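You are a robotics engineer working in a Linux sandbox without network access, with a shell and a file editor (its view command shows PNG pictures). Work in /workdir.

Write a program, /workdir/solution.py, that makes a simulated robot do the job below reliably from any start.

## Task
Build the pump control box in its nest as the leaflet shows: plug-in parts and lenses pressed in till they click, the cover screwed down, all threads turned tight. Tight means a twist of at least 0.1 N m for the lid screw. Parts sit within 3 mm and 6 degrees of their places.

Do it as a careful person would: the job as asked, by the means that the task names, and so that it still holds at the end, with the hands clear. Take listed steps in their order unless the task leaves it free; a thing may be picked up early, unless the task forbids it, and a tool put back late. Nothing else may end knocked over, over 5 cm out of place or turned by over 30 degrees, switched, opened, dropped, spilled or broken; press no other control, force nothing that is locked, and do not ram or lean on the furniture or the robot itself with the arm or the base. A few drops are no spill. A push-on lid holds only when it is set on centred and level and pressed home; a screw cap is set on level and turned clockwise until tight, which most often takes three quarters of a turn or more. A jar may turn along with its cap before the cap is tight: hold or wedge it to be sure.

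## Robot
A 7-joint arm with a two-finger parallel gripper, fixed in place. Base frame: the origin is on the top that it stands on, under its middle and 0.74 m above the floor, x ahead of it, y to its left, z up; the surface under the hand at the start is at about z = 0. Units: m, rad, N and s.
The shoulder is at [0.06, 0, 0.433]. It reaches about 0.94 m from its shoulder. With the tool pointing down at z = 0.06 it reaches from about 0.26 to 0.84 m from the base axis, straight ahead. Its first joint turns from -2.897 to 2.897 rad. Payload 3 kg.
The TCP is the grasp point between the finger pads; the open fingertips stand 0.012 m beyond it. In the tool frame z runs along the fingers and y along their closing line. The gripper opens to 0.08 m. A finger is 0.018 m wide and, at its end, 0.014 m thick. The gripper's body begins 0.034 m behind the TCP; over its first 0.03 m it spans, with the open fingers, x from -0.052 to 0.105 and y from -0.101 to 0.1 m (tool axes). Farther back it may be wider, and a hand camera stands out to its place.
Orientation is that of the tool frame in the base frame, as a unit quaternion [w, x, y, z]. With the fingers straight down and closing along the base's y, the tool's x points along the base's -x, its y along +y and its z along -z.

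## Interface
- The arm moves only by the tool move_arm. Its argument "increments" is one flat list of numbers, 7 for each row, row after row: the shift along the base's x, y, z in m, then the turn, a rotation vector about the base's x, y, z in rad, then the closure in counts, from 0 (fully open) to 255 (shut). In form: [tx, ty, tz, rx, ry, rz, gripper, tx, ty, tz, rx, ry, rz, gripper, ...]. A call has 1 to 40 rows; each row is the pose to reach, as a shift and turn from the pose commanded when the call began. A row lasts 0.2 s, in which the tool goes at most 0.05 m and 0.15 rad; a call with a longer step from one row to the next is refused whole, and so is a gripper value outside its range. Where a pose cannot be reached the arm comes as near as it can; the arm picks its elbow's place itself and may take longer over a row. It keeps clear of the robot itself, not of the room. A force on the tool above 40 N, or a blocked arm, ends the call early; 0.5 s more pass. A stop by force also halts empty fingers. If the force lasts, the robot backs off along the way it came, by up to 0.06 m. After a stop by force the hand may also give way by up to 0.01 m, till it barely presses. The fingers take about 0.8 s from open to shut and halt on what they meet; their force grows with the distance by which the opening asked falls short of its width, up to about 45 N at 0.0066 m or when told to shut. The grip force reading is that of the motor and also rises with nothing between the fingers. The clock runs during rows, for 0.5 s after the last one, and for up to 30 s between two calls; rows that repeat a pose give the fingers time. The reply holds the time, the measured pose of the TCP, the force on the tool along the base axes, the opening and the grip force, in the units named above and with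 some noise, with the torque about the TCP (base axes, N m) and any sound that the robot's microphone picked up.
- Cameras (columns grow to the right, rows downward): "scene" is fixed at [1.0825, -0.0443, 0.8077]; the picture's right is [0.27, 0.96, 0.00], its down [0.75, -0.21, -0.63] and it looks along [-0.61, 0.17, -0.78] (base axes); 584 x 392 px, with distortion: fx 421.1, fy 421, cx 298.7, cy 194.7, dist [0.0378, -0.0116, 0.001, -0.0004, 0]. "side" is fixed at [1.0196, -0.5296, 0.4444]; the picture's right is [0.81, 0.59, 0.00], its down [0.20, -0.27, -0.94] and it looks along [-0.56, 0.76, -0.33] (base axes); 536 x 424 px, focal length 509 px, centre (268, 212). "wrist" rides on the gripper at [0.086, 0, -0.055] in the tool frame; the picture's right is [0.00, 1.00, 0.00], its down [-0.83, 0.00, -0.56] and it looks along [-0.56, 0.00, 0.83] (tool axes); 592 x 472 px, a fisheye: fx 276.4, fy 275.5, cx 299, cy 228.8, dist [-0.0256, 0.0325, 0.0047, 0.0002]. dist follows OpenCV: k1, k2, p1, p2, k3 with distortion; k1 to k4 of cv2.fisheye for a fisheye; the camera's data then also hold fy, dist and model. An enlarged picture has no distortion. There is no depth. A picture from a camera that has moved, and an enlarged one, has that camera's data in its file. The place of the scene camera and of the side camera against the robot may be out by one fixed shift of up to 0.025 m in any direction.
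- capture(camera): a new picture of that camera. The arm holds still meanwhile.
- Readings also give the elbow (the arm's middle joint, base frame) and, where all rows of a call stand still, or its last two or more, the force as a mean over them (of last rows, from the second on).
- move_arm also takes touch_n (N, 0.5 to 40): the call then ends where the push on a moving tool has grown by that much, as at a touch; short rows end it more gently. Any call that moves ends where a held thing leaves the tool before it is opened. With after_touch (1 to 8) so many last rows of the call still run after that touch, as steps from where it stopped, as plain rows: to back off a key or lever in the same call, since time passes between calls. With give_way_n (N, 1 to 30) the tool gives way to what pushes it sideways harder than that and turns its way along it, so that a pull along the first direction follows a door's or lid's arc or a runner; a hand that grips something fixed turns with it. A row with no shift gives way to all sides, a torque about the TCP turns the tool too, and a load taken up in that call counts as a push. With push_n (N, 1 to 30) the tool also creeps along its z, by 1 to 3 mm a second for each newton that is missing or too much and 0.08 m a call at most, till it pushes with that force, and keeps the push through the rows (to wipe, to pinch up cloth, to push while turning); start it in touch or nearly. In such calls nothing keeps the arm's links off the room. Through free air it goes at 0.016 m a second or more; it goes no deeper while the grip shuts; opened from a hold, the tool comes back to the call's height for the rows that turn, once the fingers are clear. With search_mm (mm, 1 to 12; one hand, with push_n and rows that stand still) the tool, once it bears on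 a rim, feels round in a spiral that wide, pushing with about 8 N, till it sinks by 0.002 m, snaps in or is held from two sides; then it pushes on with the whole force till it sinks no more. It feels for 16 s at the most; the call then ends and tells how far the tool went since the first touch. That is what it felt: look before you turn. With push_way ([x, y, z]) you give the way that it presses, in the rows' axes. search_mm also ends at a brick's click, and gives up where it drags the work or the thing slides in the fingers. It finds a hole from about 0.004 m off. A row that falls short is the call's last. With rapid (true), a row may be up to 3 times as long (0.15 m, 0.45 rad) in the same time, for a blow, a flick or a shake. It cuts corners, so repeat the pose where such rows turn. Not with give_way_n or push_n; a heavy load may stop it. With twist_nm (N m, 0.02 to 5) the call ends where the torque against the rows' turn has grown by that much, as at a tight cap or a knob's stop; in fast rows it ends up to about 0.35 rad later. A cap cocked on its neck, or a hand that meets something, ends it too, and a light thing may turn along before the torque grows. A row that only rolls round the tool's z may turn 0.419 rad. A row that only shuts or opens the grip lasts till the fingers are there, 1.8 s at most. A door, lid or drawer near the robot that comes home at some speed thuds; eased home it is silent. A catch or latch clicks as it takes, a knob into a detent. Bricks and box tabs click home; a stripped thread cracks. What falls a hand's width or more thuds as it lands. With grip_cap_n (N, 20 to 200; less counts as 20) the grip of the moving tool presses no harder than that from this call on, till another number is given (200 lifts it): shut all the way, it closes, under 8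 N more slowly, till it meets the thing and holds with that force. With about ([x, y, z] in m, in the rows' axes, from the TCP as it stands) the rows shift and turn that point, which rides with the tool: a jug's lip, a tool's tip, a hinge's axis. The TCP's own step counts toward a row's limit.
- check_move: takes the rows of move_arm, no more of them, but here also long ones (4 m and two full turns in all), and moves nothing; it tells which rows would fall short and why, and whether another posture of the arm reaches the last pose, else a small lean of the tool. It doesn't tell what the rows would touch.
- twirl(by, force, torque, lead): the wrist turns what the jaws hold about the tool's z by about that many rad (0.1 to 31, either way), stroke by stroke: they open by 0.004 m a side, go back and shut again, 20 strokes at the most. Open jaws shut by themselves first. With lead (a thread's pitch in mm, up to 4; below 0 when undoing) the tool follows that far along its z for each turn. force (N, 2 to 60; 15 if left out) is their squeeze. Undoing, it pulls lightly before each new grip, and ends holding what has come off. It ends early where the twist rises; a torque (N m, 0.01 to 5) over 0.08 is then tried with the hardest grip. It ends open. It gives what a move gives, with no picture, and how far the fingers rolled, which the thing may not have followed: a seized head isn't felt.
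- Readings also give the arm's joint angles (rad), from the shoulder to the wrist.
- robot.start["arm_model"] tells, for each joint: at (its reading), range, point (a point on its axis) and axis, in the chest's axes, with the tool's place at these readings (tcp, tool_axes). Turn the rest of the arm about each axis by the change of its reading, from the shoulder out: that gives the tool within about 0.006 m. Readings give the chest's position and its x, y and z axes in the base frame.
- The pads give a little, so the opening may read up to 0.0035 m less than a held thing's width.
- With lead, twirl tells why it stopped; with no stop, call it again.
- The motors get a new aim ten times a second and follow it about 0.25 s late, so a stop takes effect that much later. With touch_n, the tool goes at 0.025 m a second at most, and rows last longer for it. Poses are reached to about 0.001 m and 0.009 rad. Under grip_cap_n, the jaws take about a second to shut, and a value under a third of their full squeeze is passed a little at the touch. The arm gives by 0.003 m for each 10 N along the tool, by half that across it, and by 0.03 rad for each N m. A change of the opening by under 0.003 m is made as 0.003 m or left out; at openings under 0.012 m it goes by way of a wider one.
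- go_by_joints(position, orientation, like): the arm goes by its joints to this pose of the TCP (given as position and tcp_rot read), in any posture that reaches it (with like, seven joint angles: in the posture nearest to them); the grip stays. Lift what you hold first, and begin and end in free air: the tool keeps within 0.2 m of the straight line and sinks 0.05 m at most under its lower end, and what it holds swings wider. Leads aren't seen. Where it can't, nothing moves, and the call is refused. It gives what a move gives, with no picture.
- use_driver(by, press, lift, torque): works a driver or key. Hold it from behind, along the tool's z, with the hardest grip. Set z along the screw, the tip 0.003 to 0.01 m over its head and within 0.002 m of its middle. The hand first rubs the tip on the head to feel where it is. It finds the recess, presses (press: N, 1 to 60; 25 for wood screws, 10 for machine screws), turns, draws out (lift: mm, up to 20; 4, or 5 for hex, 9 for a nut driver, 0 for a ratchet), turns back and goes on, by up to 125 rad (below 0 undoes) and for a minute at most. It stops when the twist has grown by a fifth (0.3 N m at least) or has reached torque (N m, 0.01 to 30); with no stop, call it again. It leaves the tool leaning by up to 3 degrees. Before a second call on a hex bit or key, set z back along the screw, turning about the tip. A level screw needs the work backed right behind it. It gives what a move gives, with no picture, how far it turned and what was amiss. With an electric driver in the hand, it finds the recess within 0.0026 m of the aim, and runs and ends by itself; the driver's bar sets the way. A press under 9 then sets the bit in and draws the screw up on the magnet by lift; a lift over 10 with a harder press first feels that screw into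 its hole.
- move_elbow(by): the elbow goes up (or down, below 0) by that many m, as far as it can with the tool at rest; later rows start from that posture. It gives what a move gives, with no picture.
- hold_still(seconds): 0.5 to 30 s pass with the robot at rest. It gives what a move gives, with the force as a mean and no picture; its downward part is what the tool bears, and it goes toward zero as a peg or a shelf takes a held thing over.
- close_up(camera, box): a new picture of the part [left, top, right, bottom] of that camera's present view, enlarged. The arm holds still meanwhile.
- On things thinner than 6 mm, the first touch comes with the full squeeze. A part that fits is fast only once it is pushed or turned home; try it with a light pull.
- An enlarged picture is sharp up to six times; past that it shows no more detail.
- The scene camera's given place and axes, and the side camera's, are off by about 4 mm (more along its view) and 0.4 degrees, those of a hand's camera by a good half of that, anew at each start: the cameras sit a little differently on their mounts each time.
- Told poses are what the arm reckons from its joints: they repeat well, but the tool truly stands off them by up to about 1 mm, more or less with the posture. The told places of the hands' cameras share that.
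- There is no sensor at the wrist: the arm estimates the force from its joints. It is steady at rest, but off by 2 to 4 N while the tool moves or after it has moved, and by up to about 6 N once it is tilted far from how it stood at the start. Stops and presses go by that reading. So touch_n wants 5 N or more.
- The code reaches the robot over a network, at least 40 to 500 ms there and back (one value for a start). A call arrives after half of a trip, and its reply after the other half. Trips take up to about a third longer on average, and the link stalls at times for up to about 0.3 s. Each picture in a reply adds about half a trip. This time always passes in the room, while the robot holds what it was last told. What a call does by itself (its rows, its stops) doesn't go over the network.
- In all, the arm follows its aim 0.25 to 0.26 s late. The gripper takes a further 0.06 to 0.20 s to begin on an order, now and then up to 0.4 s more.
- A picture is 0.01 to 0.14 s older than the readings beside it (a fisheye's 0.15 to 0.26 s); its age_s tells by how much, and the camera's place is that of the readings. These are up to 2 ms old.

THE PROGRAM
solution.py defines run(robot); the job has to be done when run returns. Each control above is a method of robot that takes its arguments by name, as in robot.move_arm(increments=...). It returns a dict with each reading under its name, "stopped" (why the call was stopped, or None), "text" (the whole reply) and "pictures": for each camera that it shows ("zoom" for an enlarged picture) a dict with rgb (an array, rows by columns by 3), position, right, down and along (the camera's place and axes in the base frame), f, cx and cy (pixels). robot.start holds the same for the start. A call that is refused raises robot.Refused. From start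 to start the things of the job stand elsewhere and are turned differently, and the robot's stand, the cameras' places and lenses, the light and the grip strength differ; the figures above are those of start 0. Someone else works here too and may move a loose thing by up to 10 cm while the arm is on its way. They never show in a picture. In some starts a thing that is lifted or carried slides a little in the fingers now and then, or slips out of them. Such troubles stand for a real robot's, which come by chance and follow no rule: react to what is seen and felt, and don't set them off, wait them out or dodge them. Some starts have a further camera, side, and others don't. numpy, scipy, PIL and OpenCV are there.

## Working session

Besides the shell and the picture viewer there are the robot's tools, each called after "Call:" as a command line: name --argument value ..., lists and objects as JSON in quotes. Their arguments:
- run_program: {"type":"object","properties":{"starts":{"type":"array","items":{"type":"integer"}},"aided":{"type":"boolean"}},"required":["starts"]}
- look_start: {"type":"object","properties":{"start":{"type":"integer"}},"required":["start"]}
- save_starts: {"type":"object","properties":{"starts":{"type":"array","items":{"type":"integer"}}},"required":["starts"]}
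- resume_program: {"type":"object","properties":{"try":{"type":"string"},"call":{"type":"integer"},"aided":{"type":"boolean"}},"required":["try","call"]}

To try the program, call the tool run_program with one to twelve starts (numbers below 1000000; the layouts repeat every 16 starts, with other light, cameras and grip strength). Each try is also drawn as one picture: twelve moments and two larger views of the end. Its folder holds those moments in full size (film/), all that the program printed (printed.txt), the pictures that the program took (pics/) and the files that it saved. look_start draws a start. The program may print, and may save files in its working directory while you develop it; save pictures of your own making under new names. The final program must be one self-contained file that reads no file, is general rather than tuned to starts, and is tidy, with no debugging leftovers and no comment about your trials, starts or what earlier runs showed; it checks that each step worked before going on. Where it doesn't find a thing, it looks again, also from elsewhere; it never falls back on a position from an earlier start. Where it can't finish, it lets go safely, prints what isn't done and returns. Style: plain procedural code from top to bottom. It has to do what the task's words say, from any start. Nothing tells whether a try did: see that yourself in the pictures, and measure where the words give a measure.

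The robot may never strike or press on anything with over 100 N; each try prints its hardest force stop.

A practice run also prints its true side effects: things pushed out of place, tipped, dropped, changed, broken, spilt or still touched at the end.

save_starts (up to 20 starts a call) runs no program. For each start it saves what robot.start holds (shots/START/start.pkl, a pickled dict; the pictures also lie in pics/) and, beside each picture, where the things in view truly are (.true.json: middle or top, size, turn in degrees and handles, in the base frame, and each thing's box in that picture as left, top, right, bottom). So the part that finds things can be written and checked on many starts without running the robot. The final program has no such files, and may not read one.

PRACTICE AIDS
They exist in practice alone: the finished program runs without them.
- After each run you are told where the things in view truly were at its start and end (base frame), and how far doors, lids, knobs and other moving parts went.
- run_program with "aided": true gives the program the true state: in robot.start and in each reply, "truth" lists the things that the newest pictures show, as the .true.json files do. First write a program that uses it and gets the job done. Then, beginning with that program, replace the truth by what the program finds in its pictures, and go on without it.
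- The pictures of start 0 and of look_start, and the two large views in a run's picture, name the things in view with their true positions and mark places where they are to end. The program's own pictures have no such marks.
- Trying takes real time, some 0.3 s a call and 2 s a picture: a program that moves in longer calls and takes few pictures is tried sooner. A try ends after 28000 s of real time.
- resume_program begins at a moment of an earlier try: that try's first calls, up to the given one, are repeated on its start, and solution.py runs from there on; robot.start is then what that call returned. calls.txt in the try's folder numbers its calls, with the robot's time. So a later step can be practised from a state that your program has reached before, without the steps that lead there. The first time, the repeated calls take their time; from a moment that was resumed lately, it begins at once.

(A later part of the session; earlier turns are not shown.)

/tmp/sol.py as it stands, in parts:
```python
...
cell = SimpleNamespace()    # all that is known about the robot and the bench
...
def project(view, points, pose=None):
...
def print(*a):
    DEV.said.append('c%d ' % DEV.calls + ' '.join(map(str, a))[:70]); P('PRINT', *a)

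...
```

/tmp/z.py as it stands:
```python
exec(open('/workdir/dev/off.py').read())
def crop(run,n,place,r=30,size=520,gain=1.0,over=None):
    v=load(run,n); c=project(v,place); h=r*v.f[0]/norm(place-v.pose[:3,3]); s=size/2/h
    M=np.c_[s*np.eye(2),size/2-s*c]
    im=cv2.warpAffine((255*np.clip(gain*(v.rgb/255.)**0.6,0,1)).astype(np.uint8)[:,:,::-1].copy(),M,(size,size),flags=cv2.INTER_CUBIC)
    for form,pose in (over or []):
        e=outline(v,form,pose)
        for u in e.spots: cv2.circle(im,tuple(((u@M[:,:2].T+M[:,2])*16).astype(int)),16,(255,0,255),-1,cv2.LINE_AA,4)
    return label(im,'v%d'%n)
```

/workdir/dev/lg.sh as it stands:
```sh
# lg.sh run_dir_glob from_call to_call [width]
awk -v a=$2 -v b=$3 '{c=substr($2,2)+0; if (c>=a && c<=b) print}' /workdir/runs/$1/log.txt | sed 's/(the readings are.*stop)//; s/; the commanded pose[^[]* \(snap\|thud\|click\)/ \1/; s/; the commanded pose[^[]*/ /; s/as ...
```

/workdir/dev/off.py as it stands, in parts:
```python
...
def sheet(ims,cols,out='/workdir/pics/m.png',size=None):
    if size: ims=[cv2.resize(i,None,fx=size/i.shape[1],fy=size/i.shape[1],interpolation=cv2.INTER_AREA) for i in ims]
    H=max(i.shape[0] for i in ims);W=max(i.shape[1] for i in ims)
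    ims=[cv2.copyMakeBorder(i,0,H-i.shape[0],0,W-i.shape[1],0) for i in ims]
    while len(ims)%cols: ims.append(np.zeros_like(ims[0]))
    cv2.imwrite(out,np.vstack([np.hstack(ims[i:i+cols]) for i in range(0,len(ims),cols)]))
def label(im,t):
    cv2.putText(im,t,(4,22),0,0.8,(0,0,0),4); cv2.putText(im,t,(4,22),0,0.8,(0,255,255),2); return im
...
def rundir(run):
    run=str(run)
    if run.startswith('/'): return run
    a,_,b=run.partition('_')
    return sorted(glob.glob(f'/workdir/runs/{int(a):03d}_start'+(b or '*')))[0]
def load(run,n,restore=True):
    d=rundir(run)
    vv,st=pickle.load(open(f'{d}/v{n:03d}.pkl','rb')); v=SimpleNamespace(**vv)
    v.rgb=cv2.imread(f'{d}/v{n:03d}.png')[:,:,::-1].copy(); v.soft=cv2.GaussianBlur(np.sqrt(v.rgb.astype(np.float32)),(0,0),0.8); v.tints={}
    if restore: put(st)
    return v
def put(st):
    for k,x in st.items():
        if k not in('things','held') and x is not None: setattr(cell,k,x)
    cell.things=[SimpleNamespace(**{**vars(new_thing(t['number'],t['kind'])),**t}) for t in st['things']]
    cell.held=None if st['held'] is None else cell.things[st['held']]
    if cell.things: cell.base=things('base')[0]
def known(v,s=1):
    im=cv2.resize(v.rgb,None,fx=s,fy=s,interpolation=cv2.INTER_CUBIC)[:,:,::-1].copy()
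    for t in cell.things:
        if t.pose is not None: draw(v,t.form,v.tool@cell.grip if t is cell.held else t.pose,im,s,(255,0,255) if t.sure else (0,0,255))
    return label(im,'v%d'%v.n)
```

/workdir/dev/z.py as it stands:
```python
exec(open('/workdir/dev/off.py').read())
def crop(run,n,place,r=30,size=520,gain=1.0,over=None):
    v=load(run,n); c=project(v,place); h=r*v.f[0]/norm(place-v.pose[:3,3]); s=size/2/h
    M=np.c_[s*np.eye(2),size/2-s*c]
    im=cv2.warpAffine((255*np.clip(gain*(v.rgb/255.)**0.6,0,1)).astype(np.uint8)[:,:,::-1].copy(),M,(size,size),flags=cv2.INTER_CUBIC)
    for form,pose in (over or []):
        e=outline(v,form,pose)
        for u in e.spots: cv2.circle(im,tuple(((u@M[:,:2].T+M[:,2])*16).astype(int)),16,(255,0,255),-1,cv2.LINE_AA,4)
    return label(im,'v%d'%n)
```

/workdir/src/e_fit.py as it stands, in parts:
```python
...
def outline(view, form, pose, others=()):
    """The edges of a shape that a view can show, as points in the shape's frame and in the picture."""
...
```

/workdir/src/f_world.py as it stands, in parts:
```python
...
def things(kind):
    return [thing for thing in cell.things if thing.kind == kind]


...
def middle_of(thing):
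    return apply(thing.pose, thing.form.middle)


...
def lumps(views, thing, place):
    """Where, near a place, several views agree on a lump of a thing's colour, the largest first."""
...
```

```bash
cd /workdir; sh dev/lg.sh 039_start50 55 112 150; grep "^c\(7[2-9]\|10[5-9]\) " runs/039_start50/trace.txt | cut -c1-170; echo; grep "^c\(9[89]\|10[0-9]\) " runs/039_start58/trace.txt | cut -c1-260
```

```text
c56 fit calibrate base v7 0.84/0.94 [-0.1 -0.2 0. 0. 0. 0. ]
c56 fit calibrate base v7 0.64/0.94 [0.1 0.2 0. 0. 0. 0. ]
c56 calibrate 7 base [450.8 265.1 0. 0. ] eye [0.7 0.1 2.7] [0.35, 0.28, 0.13] mounts [ 85.7 -0.8 -55.3 84.7 0.2 -55.2 86.2 0.6 -55.5] 
c56 JOB A
c56 ==== grommet real 191
c56 grip grommet at [401.9 135.6 0. 145.3] yaw -35 pitch 0 side 0 w 11 d 12 open 23 P0>0 
c59 grip grommet at [402.6 135.2 0. 145.3] yaw -35 pitch 0 side 0 w 11 d 12 open 23 P0>0 
c63 take gap 10.4 
c64 DROP grommet seat [406. 191. 78.]
c70 check_grip v69 kept 0.35 slid 0.32 [0. 0. 0.] [0. 0. 0.]
c70 fit line_up base v69 0.73/0.38 [0.3 0.3 0. 0. 0. 0.2]
c72 press 6 [405.8 190.5 62.4] F [ 0.8 -1.3 6. ] 
c76 see_in_seat v75 0.51 [ 0.2 0. 7.9 -0.1 0. -0.2] 
c78 >> row 4: LIMIT at 40 N [405.3 190.4 62.8] gap 0.0 [ 0.1 -2.6 2.8]
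c78 PRINT grommet: row 4: LIMIT at 40 N 
c80 grip grommet at [ 405.1 190.7 22. -179.9] yaw 0 pitch -0 side 0 w 11 d 12 open 23 P0>0 
c83 grip grommet at [405.3 190.3 22. -0.8] yaw -1 pitch 0 side -0 w 11 d 12 open 23 P0>0 
c87 take gap 11.1 
c90 check_grip v89 kept 0.51 slid 0.52 [-0.5 -0. 0. ] [0. 0. 0.]
c90 fit line_up base v89 0.81/0.39 [-0.2 -0.4 0. 0. 0. -0.1]
c100 press 6 [405.1 190.5 39.5] F [ 1.7 -0.7 7.3] 
c101 bear 14 1 [405.1 190.6 39.5] F [ 1.4 -3.7 13.4]
c102 feel_in proud 7.7 
c106 see_in_seat v105 0.54 [-0.2 -0.1 8.4 0. -0. -0.1] 
c109 >> row 2: LIMIT at 60 N [405.2 191.1 62.6] gap 0.0 [ 2.4 -0.7 2.3]
c109 PRINT grommet: row 2: LIMIT at 60 N 
c111 grip grommet at [405. 190.3 22.5 0.1] yaw 0 pitch -0 side 0 w 11 d 12 open 23 P0>0 
c72 155.0 feel_in/press [405.8 190.5  62.4] roll -0.50 lean [-0.1 -0.3] gap 0.0 F [ 0.8 -1.3  6. ] q [0.58, 0.57, 0.02, 2.6, 0.41, -0.03, 0.18] 
c73 156.2 recover/set_fingers [405.9 190.7  62.3] roll -0.50 lean [-0.1 -0.3] gap 4.3 F [0.9 0.  5.3] q [0.58, 0.57, 0.02, 2.6, 0.41, -0.03, 0.18] 
c74 157.7 set_in/recover [405.1 190.9 101.7] roll -0.50 lean [-0.1 -0.3] gap 4.0 F [-0.3 -3.9 -1. ] q [0.66, 0.43, -0.06, 2.66, 0.4, 0.06, 0.2] 
c75 159.1 enlarge/steady [405.3 190.8 101.5] roll -0.50 lean [-0.1 -0.3] gap 4.0 F [-0.2 -3.9 -1. ] q [0.66, 0.43, -0.06, 2.66, 0.4, 0.06, 0.2] 
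c76 159.1 view_for/enlarge [405.3 190.8 101.5] roll -0.50 lean [-0.1 -0.3] gap 4.0 F [-0.2 -3.9 -1. ] q [] 
c77 161.1 travel/move [405.1 190.5  83.4] roll -0.50 lean [0.2 0.2] gap 0.0 F [-0.6 -3.5  0.1] q [0.6, 0.49, -0.01, 2.63, 0.41, 0.02, 0.18] 
c78 162.7 settle/move [405.3 190.4  62.8] roll -0.50 lean [0.2 0.2] gap 0.0 F [ 0.1 -2.6  2.8] q [0.56, 0.56, 0.03, 2.6, 0.41, -0.02, 0.17] 
c79 163.8 recover/set_fingers [405.3 190.4  62.8] roll -0.50 lean [0.2 0.2] gap 4.2 F [ 0.2 -1.8  1.7] q [0.56, 0.56, 0.03, 2.6, 0.41, -0.02, 0.17] 
c105 205.6 enlarge/steady [404.1 190.8  93.9] roll -0.50 lean [-0.2 -0.1] gap 22.0 F [ 2.2 -1.5 -1.4] q [0.64, 0.45, -0.05, 2.65, 0.39, 0.04, 0.21] 
c106 205.6 view_for/enlarge [404.1 190.8  93.9] roll -0.50 lean [-0.2 -0.1] gap 22.0 F [ 2.2 -1.5 -1.4] q [] 
c107 207.6 travel/move [404.6 190.8  83.8] roll -0.50 lean [0.2 0.2] gap 0.0 F [-0.2 -2.2  1.5] q [0.6, 0.49, -0.01, 2.63, 0.4, 0.02, 0.19] 
c108 209.3 settle/move [405.1 190.7  62.3] roll -0.50 lean [0.2 0. ] gap 0.0 F [-8.1 -5.8 30.3] q [0.56, 0.57, 0.03, 2.6, 0.4, -0.03, 0.18] 
c109 210.3 settle/move [405.2 191.1  62.6] roll -0.50 lean [0.3 0. ] gap 0.0 F [ 2.4 -0.7  2.3] q [0.56, 0.56, 0.03, 2.6, 0.4, -0.03, 0.18] 

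c98 188.6 take/set_fingers [211.6 140.9  16.8] roll 1.85 lean [10.2 17. ] gap 10.5 F [ 0.5 -1.7  2.3] q [0.22, 0.82, 0.01, 2.86, -0.69, -0.37, -1.75] 
c99 190.4 take/move [227.1 130.6  68.8] roll 1.93 lean [10.3 17.1] gap 10.5 F [0.3 0.4 1.3] q [-0.08, 0.58, 0.17, 2.95, -0.84, -0.14, -1.7] 
c100 191.5 build_in/set_in [227.8 130.3  88.7] roll 1.93 lean [10.3 16.9] gap 22.7 F [ 0.1 -1.9  0.9] q [-0.26, 0.5, 0.31, 2.99, -0.87, -0.05, -1.69] 
c101 192.7 set_in/steady [227.8 130.3  88.5] roll 1.93 lean [10.4 16.9] gap 22.7 F [ 0.1 -1.8  1. ] q [-0.26, 0.5, 0.31, 2.99, -0.87, -0.05, -1.69] 
c102 194.3 set_in/set_fingers [227.8 130.3  88.4] roll 1.93 lean [10.3 16.9] gap 0.0 F [ 0.1 -1.8  1. ] q [-0.26, 0.5, 0.31, 2.99, -0.87, -0.05, -1.69] 
c103 195.4 recover/set_fingers [227.8 130.3  88.4] roll 1.93 lean [10.3 16.9] gap 4.0 F [ 0.1 -1.9  1. ] q [-0.26, 0.5, 0.31, 2.99, -0.87, -0.05, -1.69] 
c104 196.5 build_in/recover [230.7 128.9  99.2] roll 1.94 lean [10.3 16.9] gap 4.0 F [ 1.5 -0.4  1.5] q [-0.41, 0.46, 0.44, 3.0, -0.87, 0.01, -1.7] out of reach, approached as far as the arm can: row 2 (row 2: the arm would meet the robot's body; short by 0.00
c105 197.4 travel/move [232.7 129.2 100.1] roll 1.95 lean [10.3 17.1] gap 4.0 F [ 0.2 -0.7  0.8] q [-0.44, 0.46, 0.47, 3.0, -0.87, 0.03, -1.72] out of reach, approached as far as the arm can: row 1 (row 1: the arm would meet the robot's body; short by 0.026 m 
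c106 198.4 travel/raise_elbow [232.6 129.2 100.1] roll 1.95 lean [10.3 17.1] gap 4.0 F [ 0.1 -0.7  0.8] q [-0.44, 0.46, 0.47, 3.0, -0.87, 0.03, -1.72] out of reach, approached as far as the arm can: row 1
c107 199.3 travel/move [232.6 129.2 100.1] roll 1.95 lean [10.3 17.1] gap 4.0 F [ 0.2 -0.7  0.9] q [-0.44, 0.46, 0.47, 3.0, -0.87, 0.03, -1.72] out of reach, approached as far as the arm can: row 1 (row 1: the arm would meet the robot's body; short by 0.019 m 
c108 200.2 build_in/recover [232.6 129.1 100.1] roll 1.95 lean [10.3 17.1] gap 4.0 F [ 0.1 -0.7  0.9] q [-0.44, 0.46, 0.47, 3.0, -0.87, 0.03, -1.72] out of reach, approached as far as the arm can: row 1 (row 1: the arm would meet the robot's body; short by 0.0
c109 201.1 travel/move [232.6 129.1 100.1] roll 1.95 lean [10.3 17.1] gap 4.0 F [ 0.2 -0.7  0.9] q [-0.44, 0.46, 0.47, 3.0, -0.87, 0.03, -1.72] out of reach, approached as far as the arm can: row 1 (row 1: the arm would meet the robot's body; short by 0.028 m 
```

```bash
cd /workdir; cat > dev/mo.py <<'EOF'
import re,glob,sys,ast,numpy as np
n=0;bad=0
for d in sorted(glob.glob(f'/workdir/runs/{int(sys.argv[1]):03d}_start*')):
    last=''
    for l in open(d+'/log.txt'):
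        if ' make_out ' not in l: continue
        c=l.split()[1]; kind=re.search(r'make_out (.*?) \[',l)[1]; tr=np.array(ast.literal_eval(re.search(r'true (\[.*\])',l)[1])).reshape(-1,3); cpu=l.split()[-1]
        at=np.array(re.search(r'at \[(.*?)\]',l)[1].split(),float); n+=1
        if 'NONE' in l:
            near=[t.tolist() for t in tr if np.abs(t-at)[:2].max()<105]
            s=f'{d[-2:]} {c} {kind} NONE at {at[:2]} near {near} {cpu}'
            if near: print(s); bad+=1
            continue
        m=re.search(r'\] \[(.*?)\] (P\d) tilt (\d+) (\S+)',l); p=np.array(m[1].split(),float)
        e=tr[np.linalg.norm(tr-p,axis=1).argmin()]-p if len(tr) else np.full(3,99.)
        if np.linalg.norm(e)>2.5 or (int(m[3])>0 and int(m[3])<15): print(d[-2:],c,kind,p.round(),m[2],'tilt',m[3],m[4],'err',e.round(1),cpu); bad+=1
print(n,bad)
EOF
python3 dev/mo.py 39 | cut -c1-130
```

```text
48 c455 capacitor [519. 122.  15.] P1 tilt 1 0.81/1.00 err [-0.8  0.8 -0.8] (7s)
48 c589 module [483.  74.  17.] P0 tilt 1 0.73/1.00 err [ 0.   0.2 -0.9] (43s)
48 c693 fuse [601.  26.  14.] P0 tilt 1 0.75/1.00 err [ 0.   0.2 -1.5] (17s)
48 c747 fuse [601.  25.  13.] P0 tilt 1 0.72/1.00 err [-0.8  0.  -1.2] (49s)
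48 c993 sensor plug [522. 116.  10.] P1 tilt 1 0.70/1.00 err [-0.8  0.3 -0.5] (57s)
48 c1195 mains plug [443. 116.  14.] P0 tilt 1 0.71/1.00 err [-0.2  0.1 -0.8] (55s)
48 c1222 mains plug [441. 116.  13.] P0 tilt 2 0.73/1.00 err [-0.2  0.2 -0.4] (40s)
48 c1248 mains plug [440. 115.  13.] P0 tilt 1 0.73/1.00 err [-0.5  0.3 -0.3] (40s)
48 c1276 mains plug [441. 114.  14.] P0 tilt 1 0.74/1.00 err [-0.6  0.5 -0.6] (39s)
49 c136 screw NONE at [446. -70.] near [[465.0, -72.0, 78.0]] (14s)
49 c150 screw NONE at [ 506. -131.] near [[465.0, -72.0, 78.0]] (13s)
49 c163 screw NONE at [379.  -4.] near [[465.0, -72.0, 78.0]] (14s)
49 c232 screw NONE at [ 506. -131.] near [[465.0, -72.0, 78.0]] (12s)
50 c314 grommet [481. 115.   6.] P1 tilt 1 0.82/1.00 err [-0.4  0.3  0. ] (11s)
50 c340 grommet [481. 114.   6.] P1 tilt 2 0.73/1.00 err [-0.9 -0.3 -0.1] (10s)
50 c563 grommet [521. 114.   6.] P1 tilt 2 0.77/1.00 err [-1.1 -0.5 -0.1] (12s)
50 c645 grommet [520.  70.   6.] P1 tilt 2 0.76/1.00 err [-1.3 -0.5 -0.1] (11s)
50 c700 grommet [521.  70.   6.] P1 tilt 2 0.78/1.00 err [-0.9  0.4 -0.2] (11s)
50 c754 grommet [521.  25.   6.] P1 tilt 1 0.78/1.00 err [-0.8  0.4 -0.3] (11s)
50 c871 board NONE at [452. 445.] near [[357.0, 381.0, 35.0]] (8s)
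51 c83 grommet [366. 167.   9.] P0 tilt 0 0.74/0.95 err [-35.3 -47.2   0. ] (40s)
51 c201 grommet NONE at [421. 176.] near [[404.0, 190.0, 23.0], [450.0, 190.0, 23.0]] (29s)
51 c213 grommet NONE at [450. 264.] near [[404.0, 190.0, 23.0], [450.0, 190.0, 23.0]] (33s)
52 c432 grommet [233. 247.   8.] P1 tilt 3 0.67/0.97 err [0.  0.  0.4] (41s)
52 c820 module [519. 118.   5.] P1 tilt 5 0.68/1.00 err [ 0.3  0.1 -1.2] (39s)
52 c845 module [520. 116.   5.] P1 tilt 4 0.67/1.00 err [-0.1 -0.2 -1.4] (42s)
52 c872 module [519. 116.   6.] P1 tilt 1 0.66/1.00 err [-0.2 -0.5 -1.5] (40s)
52 c926 module [519. 116.   6.] P1 tilt 4 0.69/1.00 err [ 0.1 -0.8 -1.5] (37s)
52 c952 module [520. 116.   5.] P1 tilt 6 0.66/1.00 err [-0.2  0.  -1.3] (38s)
52 c979 module [520. 116.   5.] P1 tilt 6 0.64/1.00 err [ 0.5 -0.1 -0.9] (39s)
52 c1005 module [519. 116.   5.] P1 tilt 5 0.67/1.00 err [ 0.  -0.8 -1.2] (38s)
52 c1032 module [519. 116.   5.] P1 tilt 3 0.63/1.00 err [-0.3 -0.2 -1.1] (39s)
52 c1058 module [519. 116.   5.] P1 tilt 5 0.67/1.00 err [ 0.  -0.9 -1.4] (42s)
52 c1084 module [520. 115.   6.] P1 tilt 3 0.63/1.00 err [ 0.3 -0.1 -1.5] (42s)
52 c1112 module [520. 116.   5.] P1 tilt 1 0.65/1.00 err [ 0.2 -0.2 -1.4] (41s)
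52 c1139 module [519. 116.   5.] P1 tilt 1 0.65/1.00 err [-0.2  0.  -1.3] (40s)
52 c1166 module [519. 115.   5.] P1 tilt 1 0.65/1.00 err [ 0.1 -0.2 -1.4] (41s)
52 c1208 fuse [600. 175.   4.] P1 tilt 5 0.64/0.78 err [-0.4  0.   0.5] (55s)
52 c1237 fuse [641.   3.   6.] P1 tilt 1 0.79/1.00 err [ 0.2 -0.4 -1.3] (14s)
52 c1264 fuse [641.  27.  13.] P0 tilt 2 0.68/1.00 err [-0.6 -0.7 -1.1] (42s)
52 c1289 fuse [521.  25.  13.] P0 tilt 2 0.71/1.00 err [-0.7 -0.4 -0.9] (41s)
52 c1315 fuse [519.  26.  13.] P0 tilt 2 0.70/1.00 err [-0.2 -1.1 -1.4] (28s)
52 c1341 fuse [520.  26.  13.] P0 tilt 2 0.70/1.00 err [-0.1 -0.5 -1.2] (28s)
52 c1367 fuse [520.  25.  13.] P0 tilt 2 0.69/1.00 err [-0.3 -0.9 -1.1] (29s)
52 c1393 fuse [520.  26.  13.] P0 tilt 1 0.66/1.00 err [ 0.4 -0.2 -0.9] (27s)
52 c1419 fuse [520.  26.  13.] P0 tilt 2 0.71/1.00 err [-0.3  0.  -1. ] (28s)
52 c1445 fuse [519.  27.  13.] P0 tilt 2 0.70/1.00 err [-0.4 -0.8 -0.9] (27s)
52 c1471 fuse [521.  26.  13.] P0 tilt 2 0.70/1.00 err [ 0.3 -1.  -0.9] (25s)
52 c1497 fuse [520.  26.  13.] P0 tilt 2 0.71/1.00 err [-0.1 -0.3 -1.2] (27s)
52 c1523 fuse [519.  27.  13.] P0 tilt 2 0.70/1.00 err [-0.7 -0.7 -0.8] (23s)
52 c1549 fuse [520.  26.  13.] P0 tilt 1 0.65/1.00 err [ 0.2 -0.7 -1.2] (26s)
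52 c1575 fuse [520.  26.  13.] P0 tilt 2 0.72/1.00 err [-0.1 -0.9 -1.1] (37s)
52 c1615 fuse NONE at [804. 126.] near [[805.0, 124.0, 12.0]] (12s)
52 c1629 fuse NONE at [809.  86.] near [[805.0, 124.0, 12.0]] (13s)
52 c1726 sensor plug NONE at [599. 232.] near [[588.0, 247.0, 6.0]] (52s)
52 c1739 sensor plug [588. 248.   7.] P1 tilt 4 0.58/1.00 err [ 0.5 -0.9 -0.9] (56s)
52 c1759 sensor plug [604. 238.   7.] P1 tilt 2 0.59/1.00 err [-0.2 -0.5 -0.8] (54s)
52 c1798 sensor plug [604. 238.   7.] P1 tilt 2 0.70/1.00 err [-0.1 -0.5 -0.9] (50s)
52 c2275 mains plug [599.  72.   7.] P1 tilt 5 0.76/1.00 err [ 0.1 -0.6 -1.1] (14s)
52 c2305 mains plug [599.  72.  14.] P0 tilt 1 0.73/1.00 err [ 0.1 -0.5 -0.9] (41s)
52 c2332 mains plug [600.  71.  14.] P0 tilt 1 0.70/1.00 err [-0.5 -0.2 -0.8] (41s)
52 c2360 mains plug [600.  71.  14.] P0 tilt 1 0.66/1.00 err [-0.2 -0.3 -1.1] (37s)
52 c2389 mains plug [600.  72.  14.] P0 tilt 1 0.70/1.00 err [-0.2 -0.7 -0.8] (40s)
52 c2418 mains plug [600.  71.  14.] P0 tilt 1 0.69/1.00 err [-0.2 -0.2 -1.1] (38s)
53 c85 grommet [367. 138.   6.] P1 tilt 2 0.68/1.00 err [-0.6 -0.1 -0.2] (38s)
53 c108 grommet [389. 117.   9.] P0 tilt 0 0.74/1.00 err [-22.7  21.4  -3. ] (11s)
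53 c409 grommet [477. 223.  23.] P0 tilt 0 0.71/1.00 err [-25.9 -33.   54.7] (31s)
53 c485 board NONE at [270. 265.] near [[227.0, 343.0, 14.0]] (8s)
54 c184 grommet [427.  47.   9.] P0 tilt 0 0.74/1.00 err [12.9 22.9  0. ] (42s)
54 c614 fuse [602.  26.  13.] P0 tilt 2 0.72/1.00 err [-0.7  0.3 -0.8] (52s)
54 c687 fuse [617. 262.  12.] P2 tilt 0 0.68/1.00 err [-120.7    7.1   22. ] (63s)
55 c180 board [283. 289.  33.] P0 tilt 14 0.68/0.97 err [-0.7  1.2  0.7] (9s)
55 c471 fuse [591. 218.   6.] P1 tilt 3 0.76/1.00 err [-0.3  1.4 -0.7] (16s)
55 c493 fuse [591. 216.   6.] P1 tilt 3 0.74/1.00 err [ 0.2  1.3 -1.1] (67s)
55 c518 fuse [600.  66.   6.] P1 tilt 6 0.82/1.00 err [-0.3  1.1 -1. ] (18s)
55 c596 fuse [640.  21.  13.] P0 tilt 2 0.67/1.00 err [-0.6  0.7 -0.7] (35s)
55 c623 fuse [639.  22.  13.] P0 tilt 2 0.75/1.00 err [-0.8  1.1 -0.7] (34s)
55 c650 fuse [640.  21.  13.] P0 tilt 2 0.65/1.00 err [-0.6  0.6 -1. ] (51s)
55 c678 fuse [639.  22.  13.] P0 tilt 2 0.71/1.00 err [ 0.   1.4 -0.9] (35s)
55 c706 fuse [639.  20.  13.] P0 tilt 2 0.71/1.00 err [-0.1  1.6 -0.8] (31s)
55 c735 fuse [638.  22.  13.] P0 tilt 2 0.71/1.00 err [-0.3  0.8 -0.6] (31s)
55 c762 fuse [638.  22.  13.] P0 tilt 2 0.71/1.00 err [-0.1  0.9 -0.6] (45s)
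55 c790 fuse [637.  23.  13.] P0 tilt 2 0.72/1.00 err [-0.1  1.3 -0.7] (31s)
55 c818 fuse [638.  21.  13.] P0 tilt 2 0.69/1.00 err [-0.1  1.6 -0.8] (31s)
55 c846 fuse [638.  22.  13.] P0 tilt 2 0.73/1.00 err [-0.1  1.  -0.6] (31s)
55 c874 fuse [638.  22.  13.] P0 tilt 2 0.71/1.00 err [-0.2  1.  -1. ] (26s)
55 c901 fuse [638.  22.  13.] P0 tilt 2 0.71/1.00 err [-0.5  1.1 -0.9] (31s)
55 c929 fuse [639.  21.  13.] P0 tilt 2 0.68/1.00 err [-0.8  0.7 -0.8] (27s)
55 c955 fuse [638.  22.  13.] P0 tilt 2 0.75/1.00 err [-0.8  1.1 -0.6] (30s)
55 c982 fuse [639.  21.  13.] P0 tilt 2 0.70/1.00 err [-0.7  1.  -0.7] (30s)
55 c1070 mains plug [604. 129.  14.] P0 tilt 1 0.68/1.00 err [-0.3  1.  -0.9] (45s)
55 c1123 mains plug [560. 111.  14.] P0 tilt 1 0.70/1.00 err [-0.5  1.7 -0.7] (44s)
55 c1151 mains plug [558. 112.  14.] P0 tilt 1 0.64/1.00 err [-0.3  1.5 -0.9] (43s)
55 c1178 mains plug [559. 112.  14.] P0 tilt 1 0.71/1.00 err [-0.1  1.3 -0.5] (42s)
55 c1232 mains plug [558. 112.  14.] P0 tilt 1 0.69/1.00 err [-0.2  1.3 -0.8] (41s)
55 c1259 mains plug [558. 112.  14.] P0 tilt 1 0.67/1.00 err [ 0.1  1.5 -0.5] (39s)
55 c1286 mains plug [559. 111.  14.] P0 tilt 1 0.71/1.00 err [-0.3  0.9 -0.6] (43s)
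55 c1313 mains plug [558. 111.  14.] P0 tilt 1 0.69/1.00 err [-0.1  1.  -0.8] (41s)
55 c1342 mains plug [559. 112.  14.] P0 tilt 1 0.72/1.00 err [-0.4  1.1 -0.5] (41s)
55 c1370 mains plug [558. 110.  14.] P0 tilt 1 0.68/1.00 err [-0.1  1.9 -0.8] (43s)
55 c1398 mains plug [560. 112.  14.] P0 tilt 1 0.68/1.00 err [-0.5  1.8 -0.7] (43s)
55 c1452 mains plug [560. 112.  13.] P0 tilt 2 0.73/1.00 err [-0.9  1.4 -0.4] (42s)
56 c458 fuse [ 629. -459.   13.] P0 tilt 1 0.74/1.00 err [-0.3 -0.4 -0.9] (46s)
56 c484 fuse [ 445. -407.   13.] P0 tilt 1 0.72/1.00 err [-1.   0.1 -0.8] (48s)
56 c512 fuse [ 444. -407.   13.] P0 tilt 1 0.74/1.00 err [-0.5 -0.2 -1.2] (49s)
56 c540 fuse [ 444. -405.   13.] P0 tilt 1 0.71/1.00 err [-1.  -0.6 -1.1] (49s)
57 c77 cover [-13. 309.  31.] P0 tilt 1 0.79/1.00 err [ 0.1 -0.6 -1.8] (6s)
57 c97 cover [-14. 352.  30.] P0 tilt 1 0.77/1.00 err [-0.1 -0.9 -1.5] (6s)
57 c124 cover [362. 294.  57.] P0 tilt 14 0.74/1.00 err [-0.7 -0.3 -1.4] (7s)
57 c146 cover [374. 324.  54.] P0 tilt 13 0.78/1.00 err [-0.5 -0.3 -1. ] (7s)
57 c226 screw NONE at [365. 266.] near [[369.0, 259.0, 78.0]] (14s)
57 c240 screw NONE at [451. 265.] near [[369.0, 259.0, 78.0]] (12s)
57 c253 screw NONE at [271. 265.] near [[369.0, 259.0, 78.0]] (19s)
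57 c447 green lens [279. 162.   9.] P1 tilt 7 0.62/0.95 err [-1.2 -0.2 -0.1] (21s)
57 c473 green lens NONE at [441.  70.] near [[443.0, 67.0, 9.0]] (5s)
57 c486 green lens NONE at [450.  85.] near [[443.0, 67.0, 9.0]] (11s)
57 c489 green lens [443.  68.  12.] P2 tilt 35 0.62/0.69 err [ 0.  -1.  -2.5] (1s)
57 c595 red lens [678. 231.  10.] P1 tilt 4 0.56/1.00 err [-1.   0.1 -0.6] (6s)
57 c620 red lens NONE at [521.  70.] near [[521.0, 75.0, 9.0]] (11s)
59 c88 cover [206. 328.  36.] P0 tilt 4 0.81/1.00 err [ 0.5 -1.  -1.5] (7s)
59 c155 screw NONE at [493. 277.] near [[511.0, 294.0, 78.0]] (13s)
59 c168 screw NONE at [450. 266.] near [[511.0, 294.0, 78.0]] (16s)
59 c242 screw NONE at [611. 277.] near [[511.0, 294.0, 78.0]] (15s)
59 c269 screw NONE at [450. 266.] near [[511.0, 294.0, 78.0]] (13s)
59 c284 screw [630. 507.  30.] P2 tilt 33 0.60/0.81 err [-119.  -213.1   48.4] (14s)
59 c315 screw [629. 506.  35.] P2 tilt 38 0.67/1.00 err [-117.8 -211.7   42.9] (0s)
59 c343 screw [630. 505.  25.] P2 tilt 35 0.57/0.76 err [-119.4 -210.7   53.2] (15s)
59 c450 green lens NONE at [521.  72.] near [[520.0, 69.0, 9.0]] (5s)
59 c463 green lens NONE at [451.  86.] near [[520.0, 69.0, 9.0]] (9s)
59 c579 red lens [718. 412.   8.] P1 tilt 0 0.66/1.00 err [ 1.7 -2.3  0.5] (16s)
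59 c606 red lens NONE at [521.  72.] near [[520.0, 72.0, 8.0]] (5s)
59 c619 red lens NONE at [451.  86.] near [[520.0, 72.0, 8.0]] (5s)
329 132
```

```bash
cd /workdir; grep -h "calibrate 7\|calibrate 6" runs/03[89]_start*/log.txt | sed 's/.*eye//; s/mounts.*//' | tr -d '[],' | python3 -c "
import sys,numpy as np
a=np.array([l.split() for l in sys.stdin],float); print(a.mean(0).round(2),a.std(0).round(2),len(a))
R=np.array([[0, 1, 0], [-0.8269, 0, -0.5624], [-0.5624, 0, 0.8269]]).T; print('tool frame',(a[:,:3]@R.T).mean(0).round(2),(a[:,:3]@R.T).std(0).round(2))"
cat > dev/m.py <<'EOF'
exec(open('/workdir/dev/z.py').read())
def mload(run,n):
    st,ns,k,p,tr=pickle.load(open(f'{rundir(run)}/m{n-1:03d}.pkl','rb'))
    vs=[load(run,i,False) for i in ns]; put(st)
    for v in vs: v.pose=v.told@cell.eye
    return vs,cell.things[k],p,np.array(tr)
def cropv(v,place,r=30,size=300,over=(),gain=1.0):
    c=project(v,place); h=r*v.f[0]/norm(place-v.pose[:3,3]); s=size/2/h
    M=np.c_[s*np.eye(2),size/2-s*c]
    im=cv2.warpAffine((255*np.clip(gain*(v.rgb/255.)**0.7,0,1)).astype(np.uint8)[:,:,::-1].copy(),M,(size,size),flags=cv2.INTER_CUBIC)
    for form,pose in over:
        for u in outline(v,form,pose).spots: cv2.circle(im,tuple(((u@M[:,:2].T+M[:,2])*16).astype(int)),12,(255,0,255),-1,cv2.LINE_AA,4)
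    return label(im,'v%d'%v.n)
EOF
python3 - <<'EOF'
exec(open('/workdir/dev/m.py').read())
ims=[]
for run,n,c in (('39_49',136,(465,-72,78)),('39_57',226,(369,259,78)),('39_59',450,(520,69,9)),('39_57',620,(521,75,9))):
    vs,t,p,tr=mload(run,n); c=np.array(c,float); print(run,t.kind,t.sure,[x.round() for x in lumps(vs,t,p)])
    ims+=[cropv(v,c,28) for v in vs]
sheet(ims,4)
EOF
```

```text
[ 0.8  -0.02  0.13 -0.01 -0.06 -0.01] [1.42 1.46 2.4  0.15 0.15 0.11] 24
tool frame [-0.05  0.8   0.12] [1.75 1.42 2.19]
39_49 screw False [array([458., -13.,  56.]), array([386., -82.,  35.]), array([464.,   4.,  37.])]
39_57 screw False [array([380., 347.,  83.]), array([380., 353.,  62.]), array([274., 195.,  10.])]
39_59 green lens False [array([521.,  70.,  11.])]
39_57 red lens True [array([521.,  75.,  11.])]
```

View /workdir/pics/m.png

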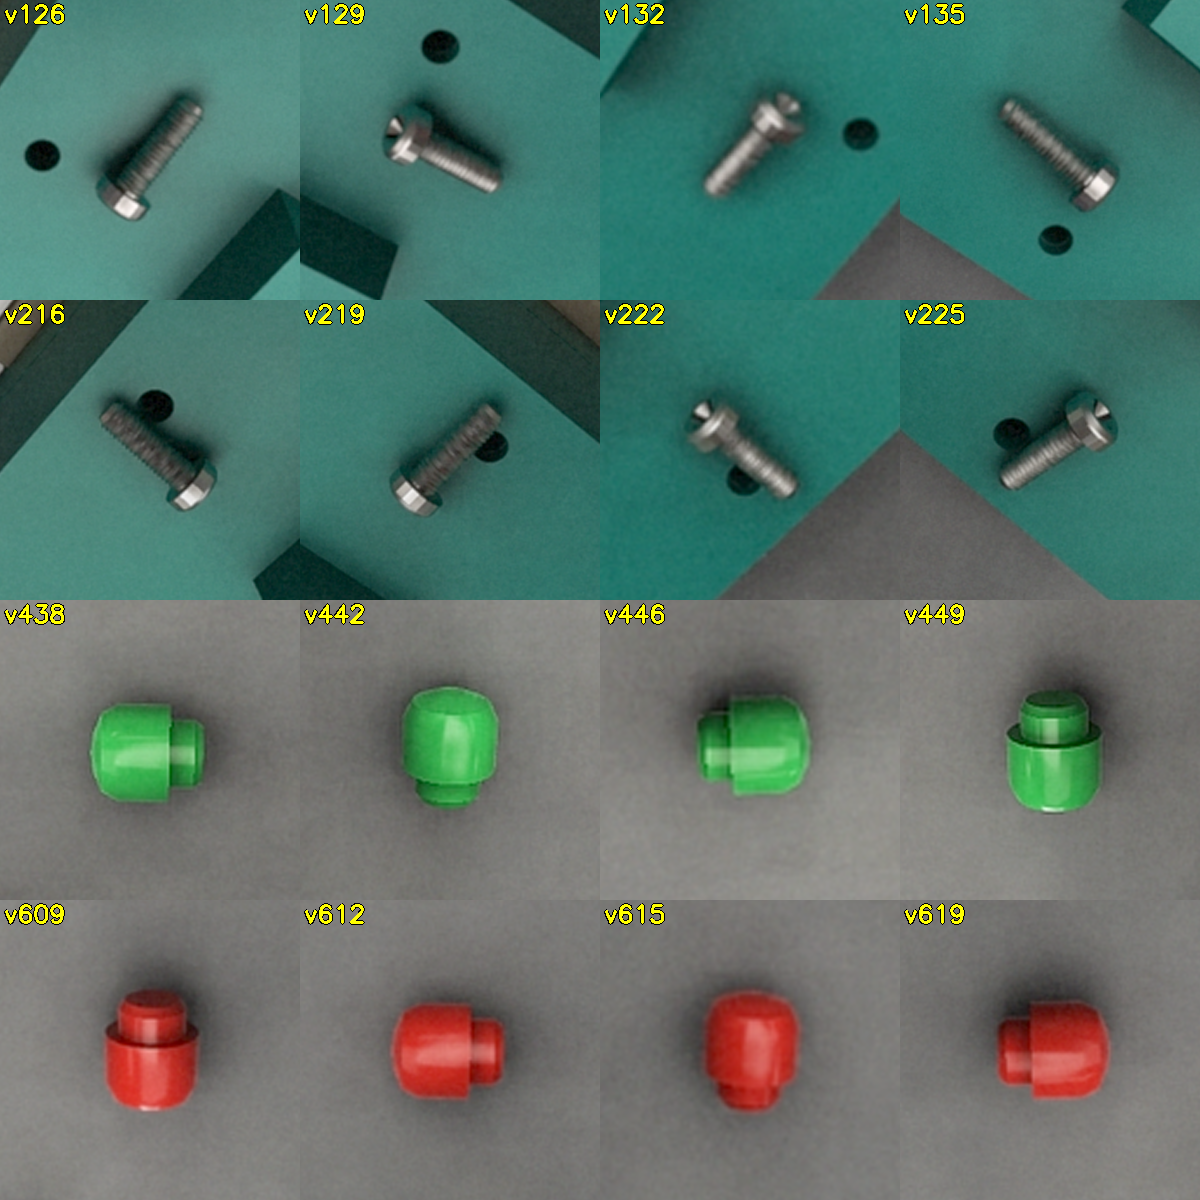

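```bash
cd /workdir; sh dev/lg.sh 039_start53 440 515 190 | cut -c1-190; sh dev/lg.sh 039_start50 815 890 190; sh dev/lg.sh 039_start53 108 160 170;  python3 - <<'EOF'
exec(open('/workdir/dev/m.py').read())
import re
ims=[]
def ms(run,a,b): return [int(f[-7:-4])+1 for f in sorted(glob.glob(rundir(run)+'/m???.pkl')) if a<=int(f[-7:-4])<=b]
for run,a,b in (('39_53',445,470),('39_50',818,840)):
    vs,t,p,tr=mload(run,ms(run,a,b)[0]); ims+=[cv2.resize(known(v),(400,400)) for v in vs[:3]]
vs,t,p,tr=mload('39_53',ms('39_53',130,170)[0]); ims+=[cropv(v,middle_of(t),45,400) for v in vs[:3]]
sheet(ims,3)
EOF
```

```text
c441 take gap 19.7 (7.1s)
c442 DROP board travel [393. 291. 104.]
c445 PRINT board: dropped
c460 make_out board [449, 453, 456, 459] at [435. 278. 0.] NONE true [[227.0, 343.0, 14.0]] (8s)
c473 make_out board [462, 465, 469, 472] at [450. 265. 0.] NONE true [[227.0, 343.0, 14.0]] (9s)
c485 make_out board [475, 478, 481, 484] at [270. 265. 0.] NONE true [[227.0, 343.0, 14.0]] (8s)
c500 make_out board [488, 493, 496, 499] at [451. 445. 0.] NONE true [[227.0, 343.0, 14.0]] (8s)
c513 make_out board [502, 505, 509, 512] at [450. 85. 0.] NONE true [[227.0, 343.0, 14.0]] (8s)
c513 PRINT GAVE UP board not found
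c513 PRINT Stopped: not found. Not built in: board, relay, capacitor, module, fuse, fuse, sensor plug, motor plug, mains plug.
c515 END real 4372
c815 DROP board travel [363. 269. 101.]
c818 PRINT board: dropped
c833 make_out board [822, 825, 828, 832] at [406. 271. 0.] NONE true [[357.0, 381.0, 35.0]] (8s)
c845 make_out board [835, 838, 841, 844] at [451. 265. 0.] NONE true [[357.0, 381.0, 35.0]] (9s)
c858 make_out board [847, 851, 854, 857] at [271. 266. 0.] NONE true [[357.0, 381.0, 35.0]] (9s)
c871 make_out board [860, 863, 867, 870] at [452. 445. 0.] NONE true [[357.0, 381.0, 35.0]] (8s)
c884 make_out board [873, 876, 879, 883] at [450. 85. 0.] NONE true [[357.0, 381.0, 35.0]] (8s)
c884 PRINT GAVE UP board not found
c884 PRINT Stopped: not found. Not built in: board, relay, capacitor, module, fuse, fuse, sensor plug, motor plug, mains plug.
c886 END real 4812
c108 make_out grommet [97, 100, 104, 107] at [416. 122. 0.] [388.7 116.6 9. ] P0 tilt 0 0.74/1.00 true [[366.0, 138.0, 6.0], [215.0, 258.0, 9.0], [238.0, 210.0, 9.0]] (11
c108 grip grommet at [388.7 116.6 0. 100.7] yaw 101 pitch 0 side 0 w 11 d 12 open 23 P0>0 
c111 grip grommet at [388.7 116.6 0. 100.7] yaw 101 pitch 0 side 0 w 11 d 12 open 23 P0>0 
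c115 take gap 10.5 
c118 check_grip v117 kept 0.74 slid 0.74 [-0.2 -0.2 0. ] [0. 0. 0.]
c118 fit line_up base v117 0.83/0.42 [ 0.1 0.2 0. 0. 0. -0.1]
c123 press 6 [405.4 190.5 49.5] F [-1.4 -2.6 7.1] 
c124 press 9 [414.1 187.6 49.2] F [-1.2 2.2 5.6] 
c126 bear 14 2 [414.3 187.4 49.2] F [-1.6 1. 13.9]
c129 >> row 9: LIMIT at 40 N [412. 183.1 44.2] gap 10.5 [-0.7 -2.6 0.4]
c129 press 9 [412. 183.1 44.2] F [-0.7 -2.6 0.4] 
c131 bear 14 2 [412. 183.1 44.1] F [-2.1 -4.9 13.5]
c132 feel_in proud 12.5 
c147 PRINT grommet: it is not in its seat
c158 scan v157 LOST capacitor (2.3s)
```

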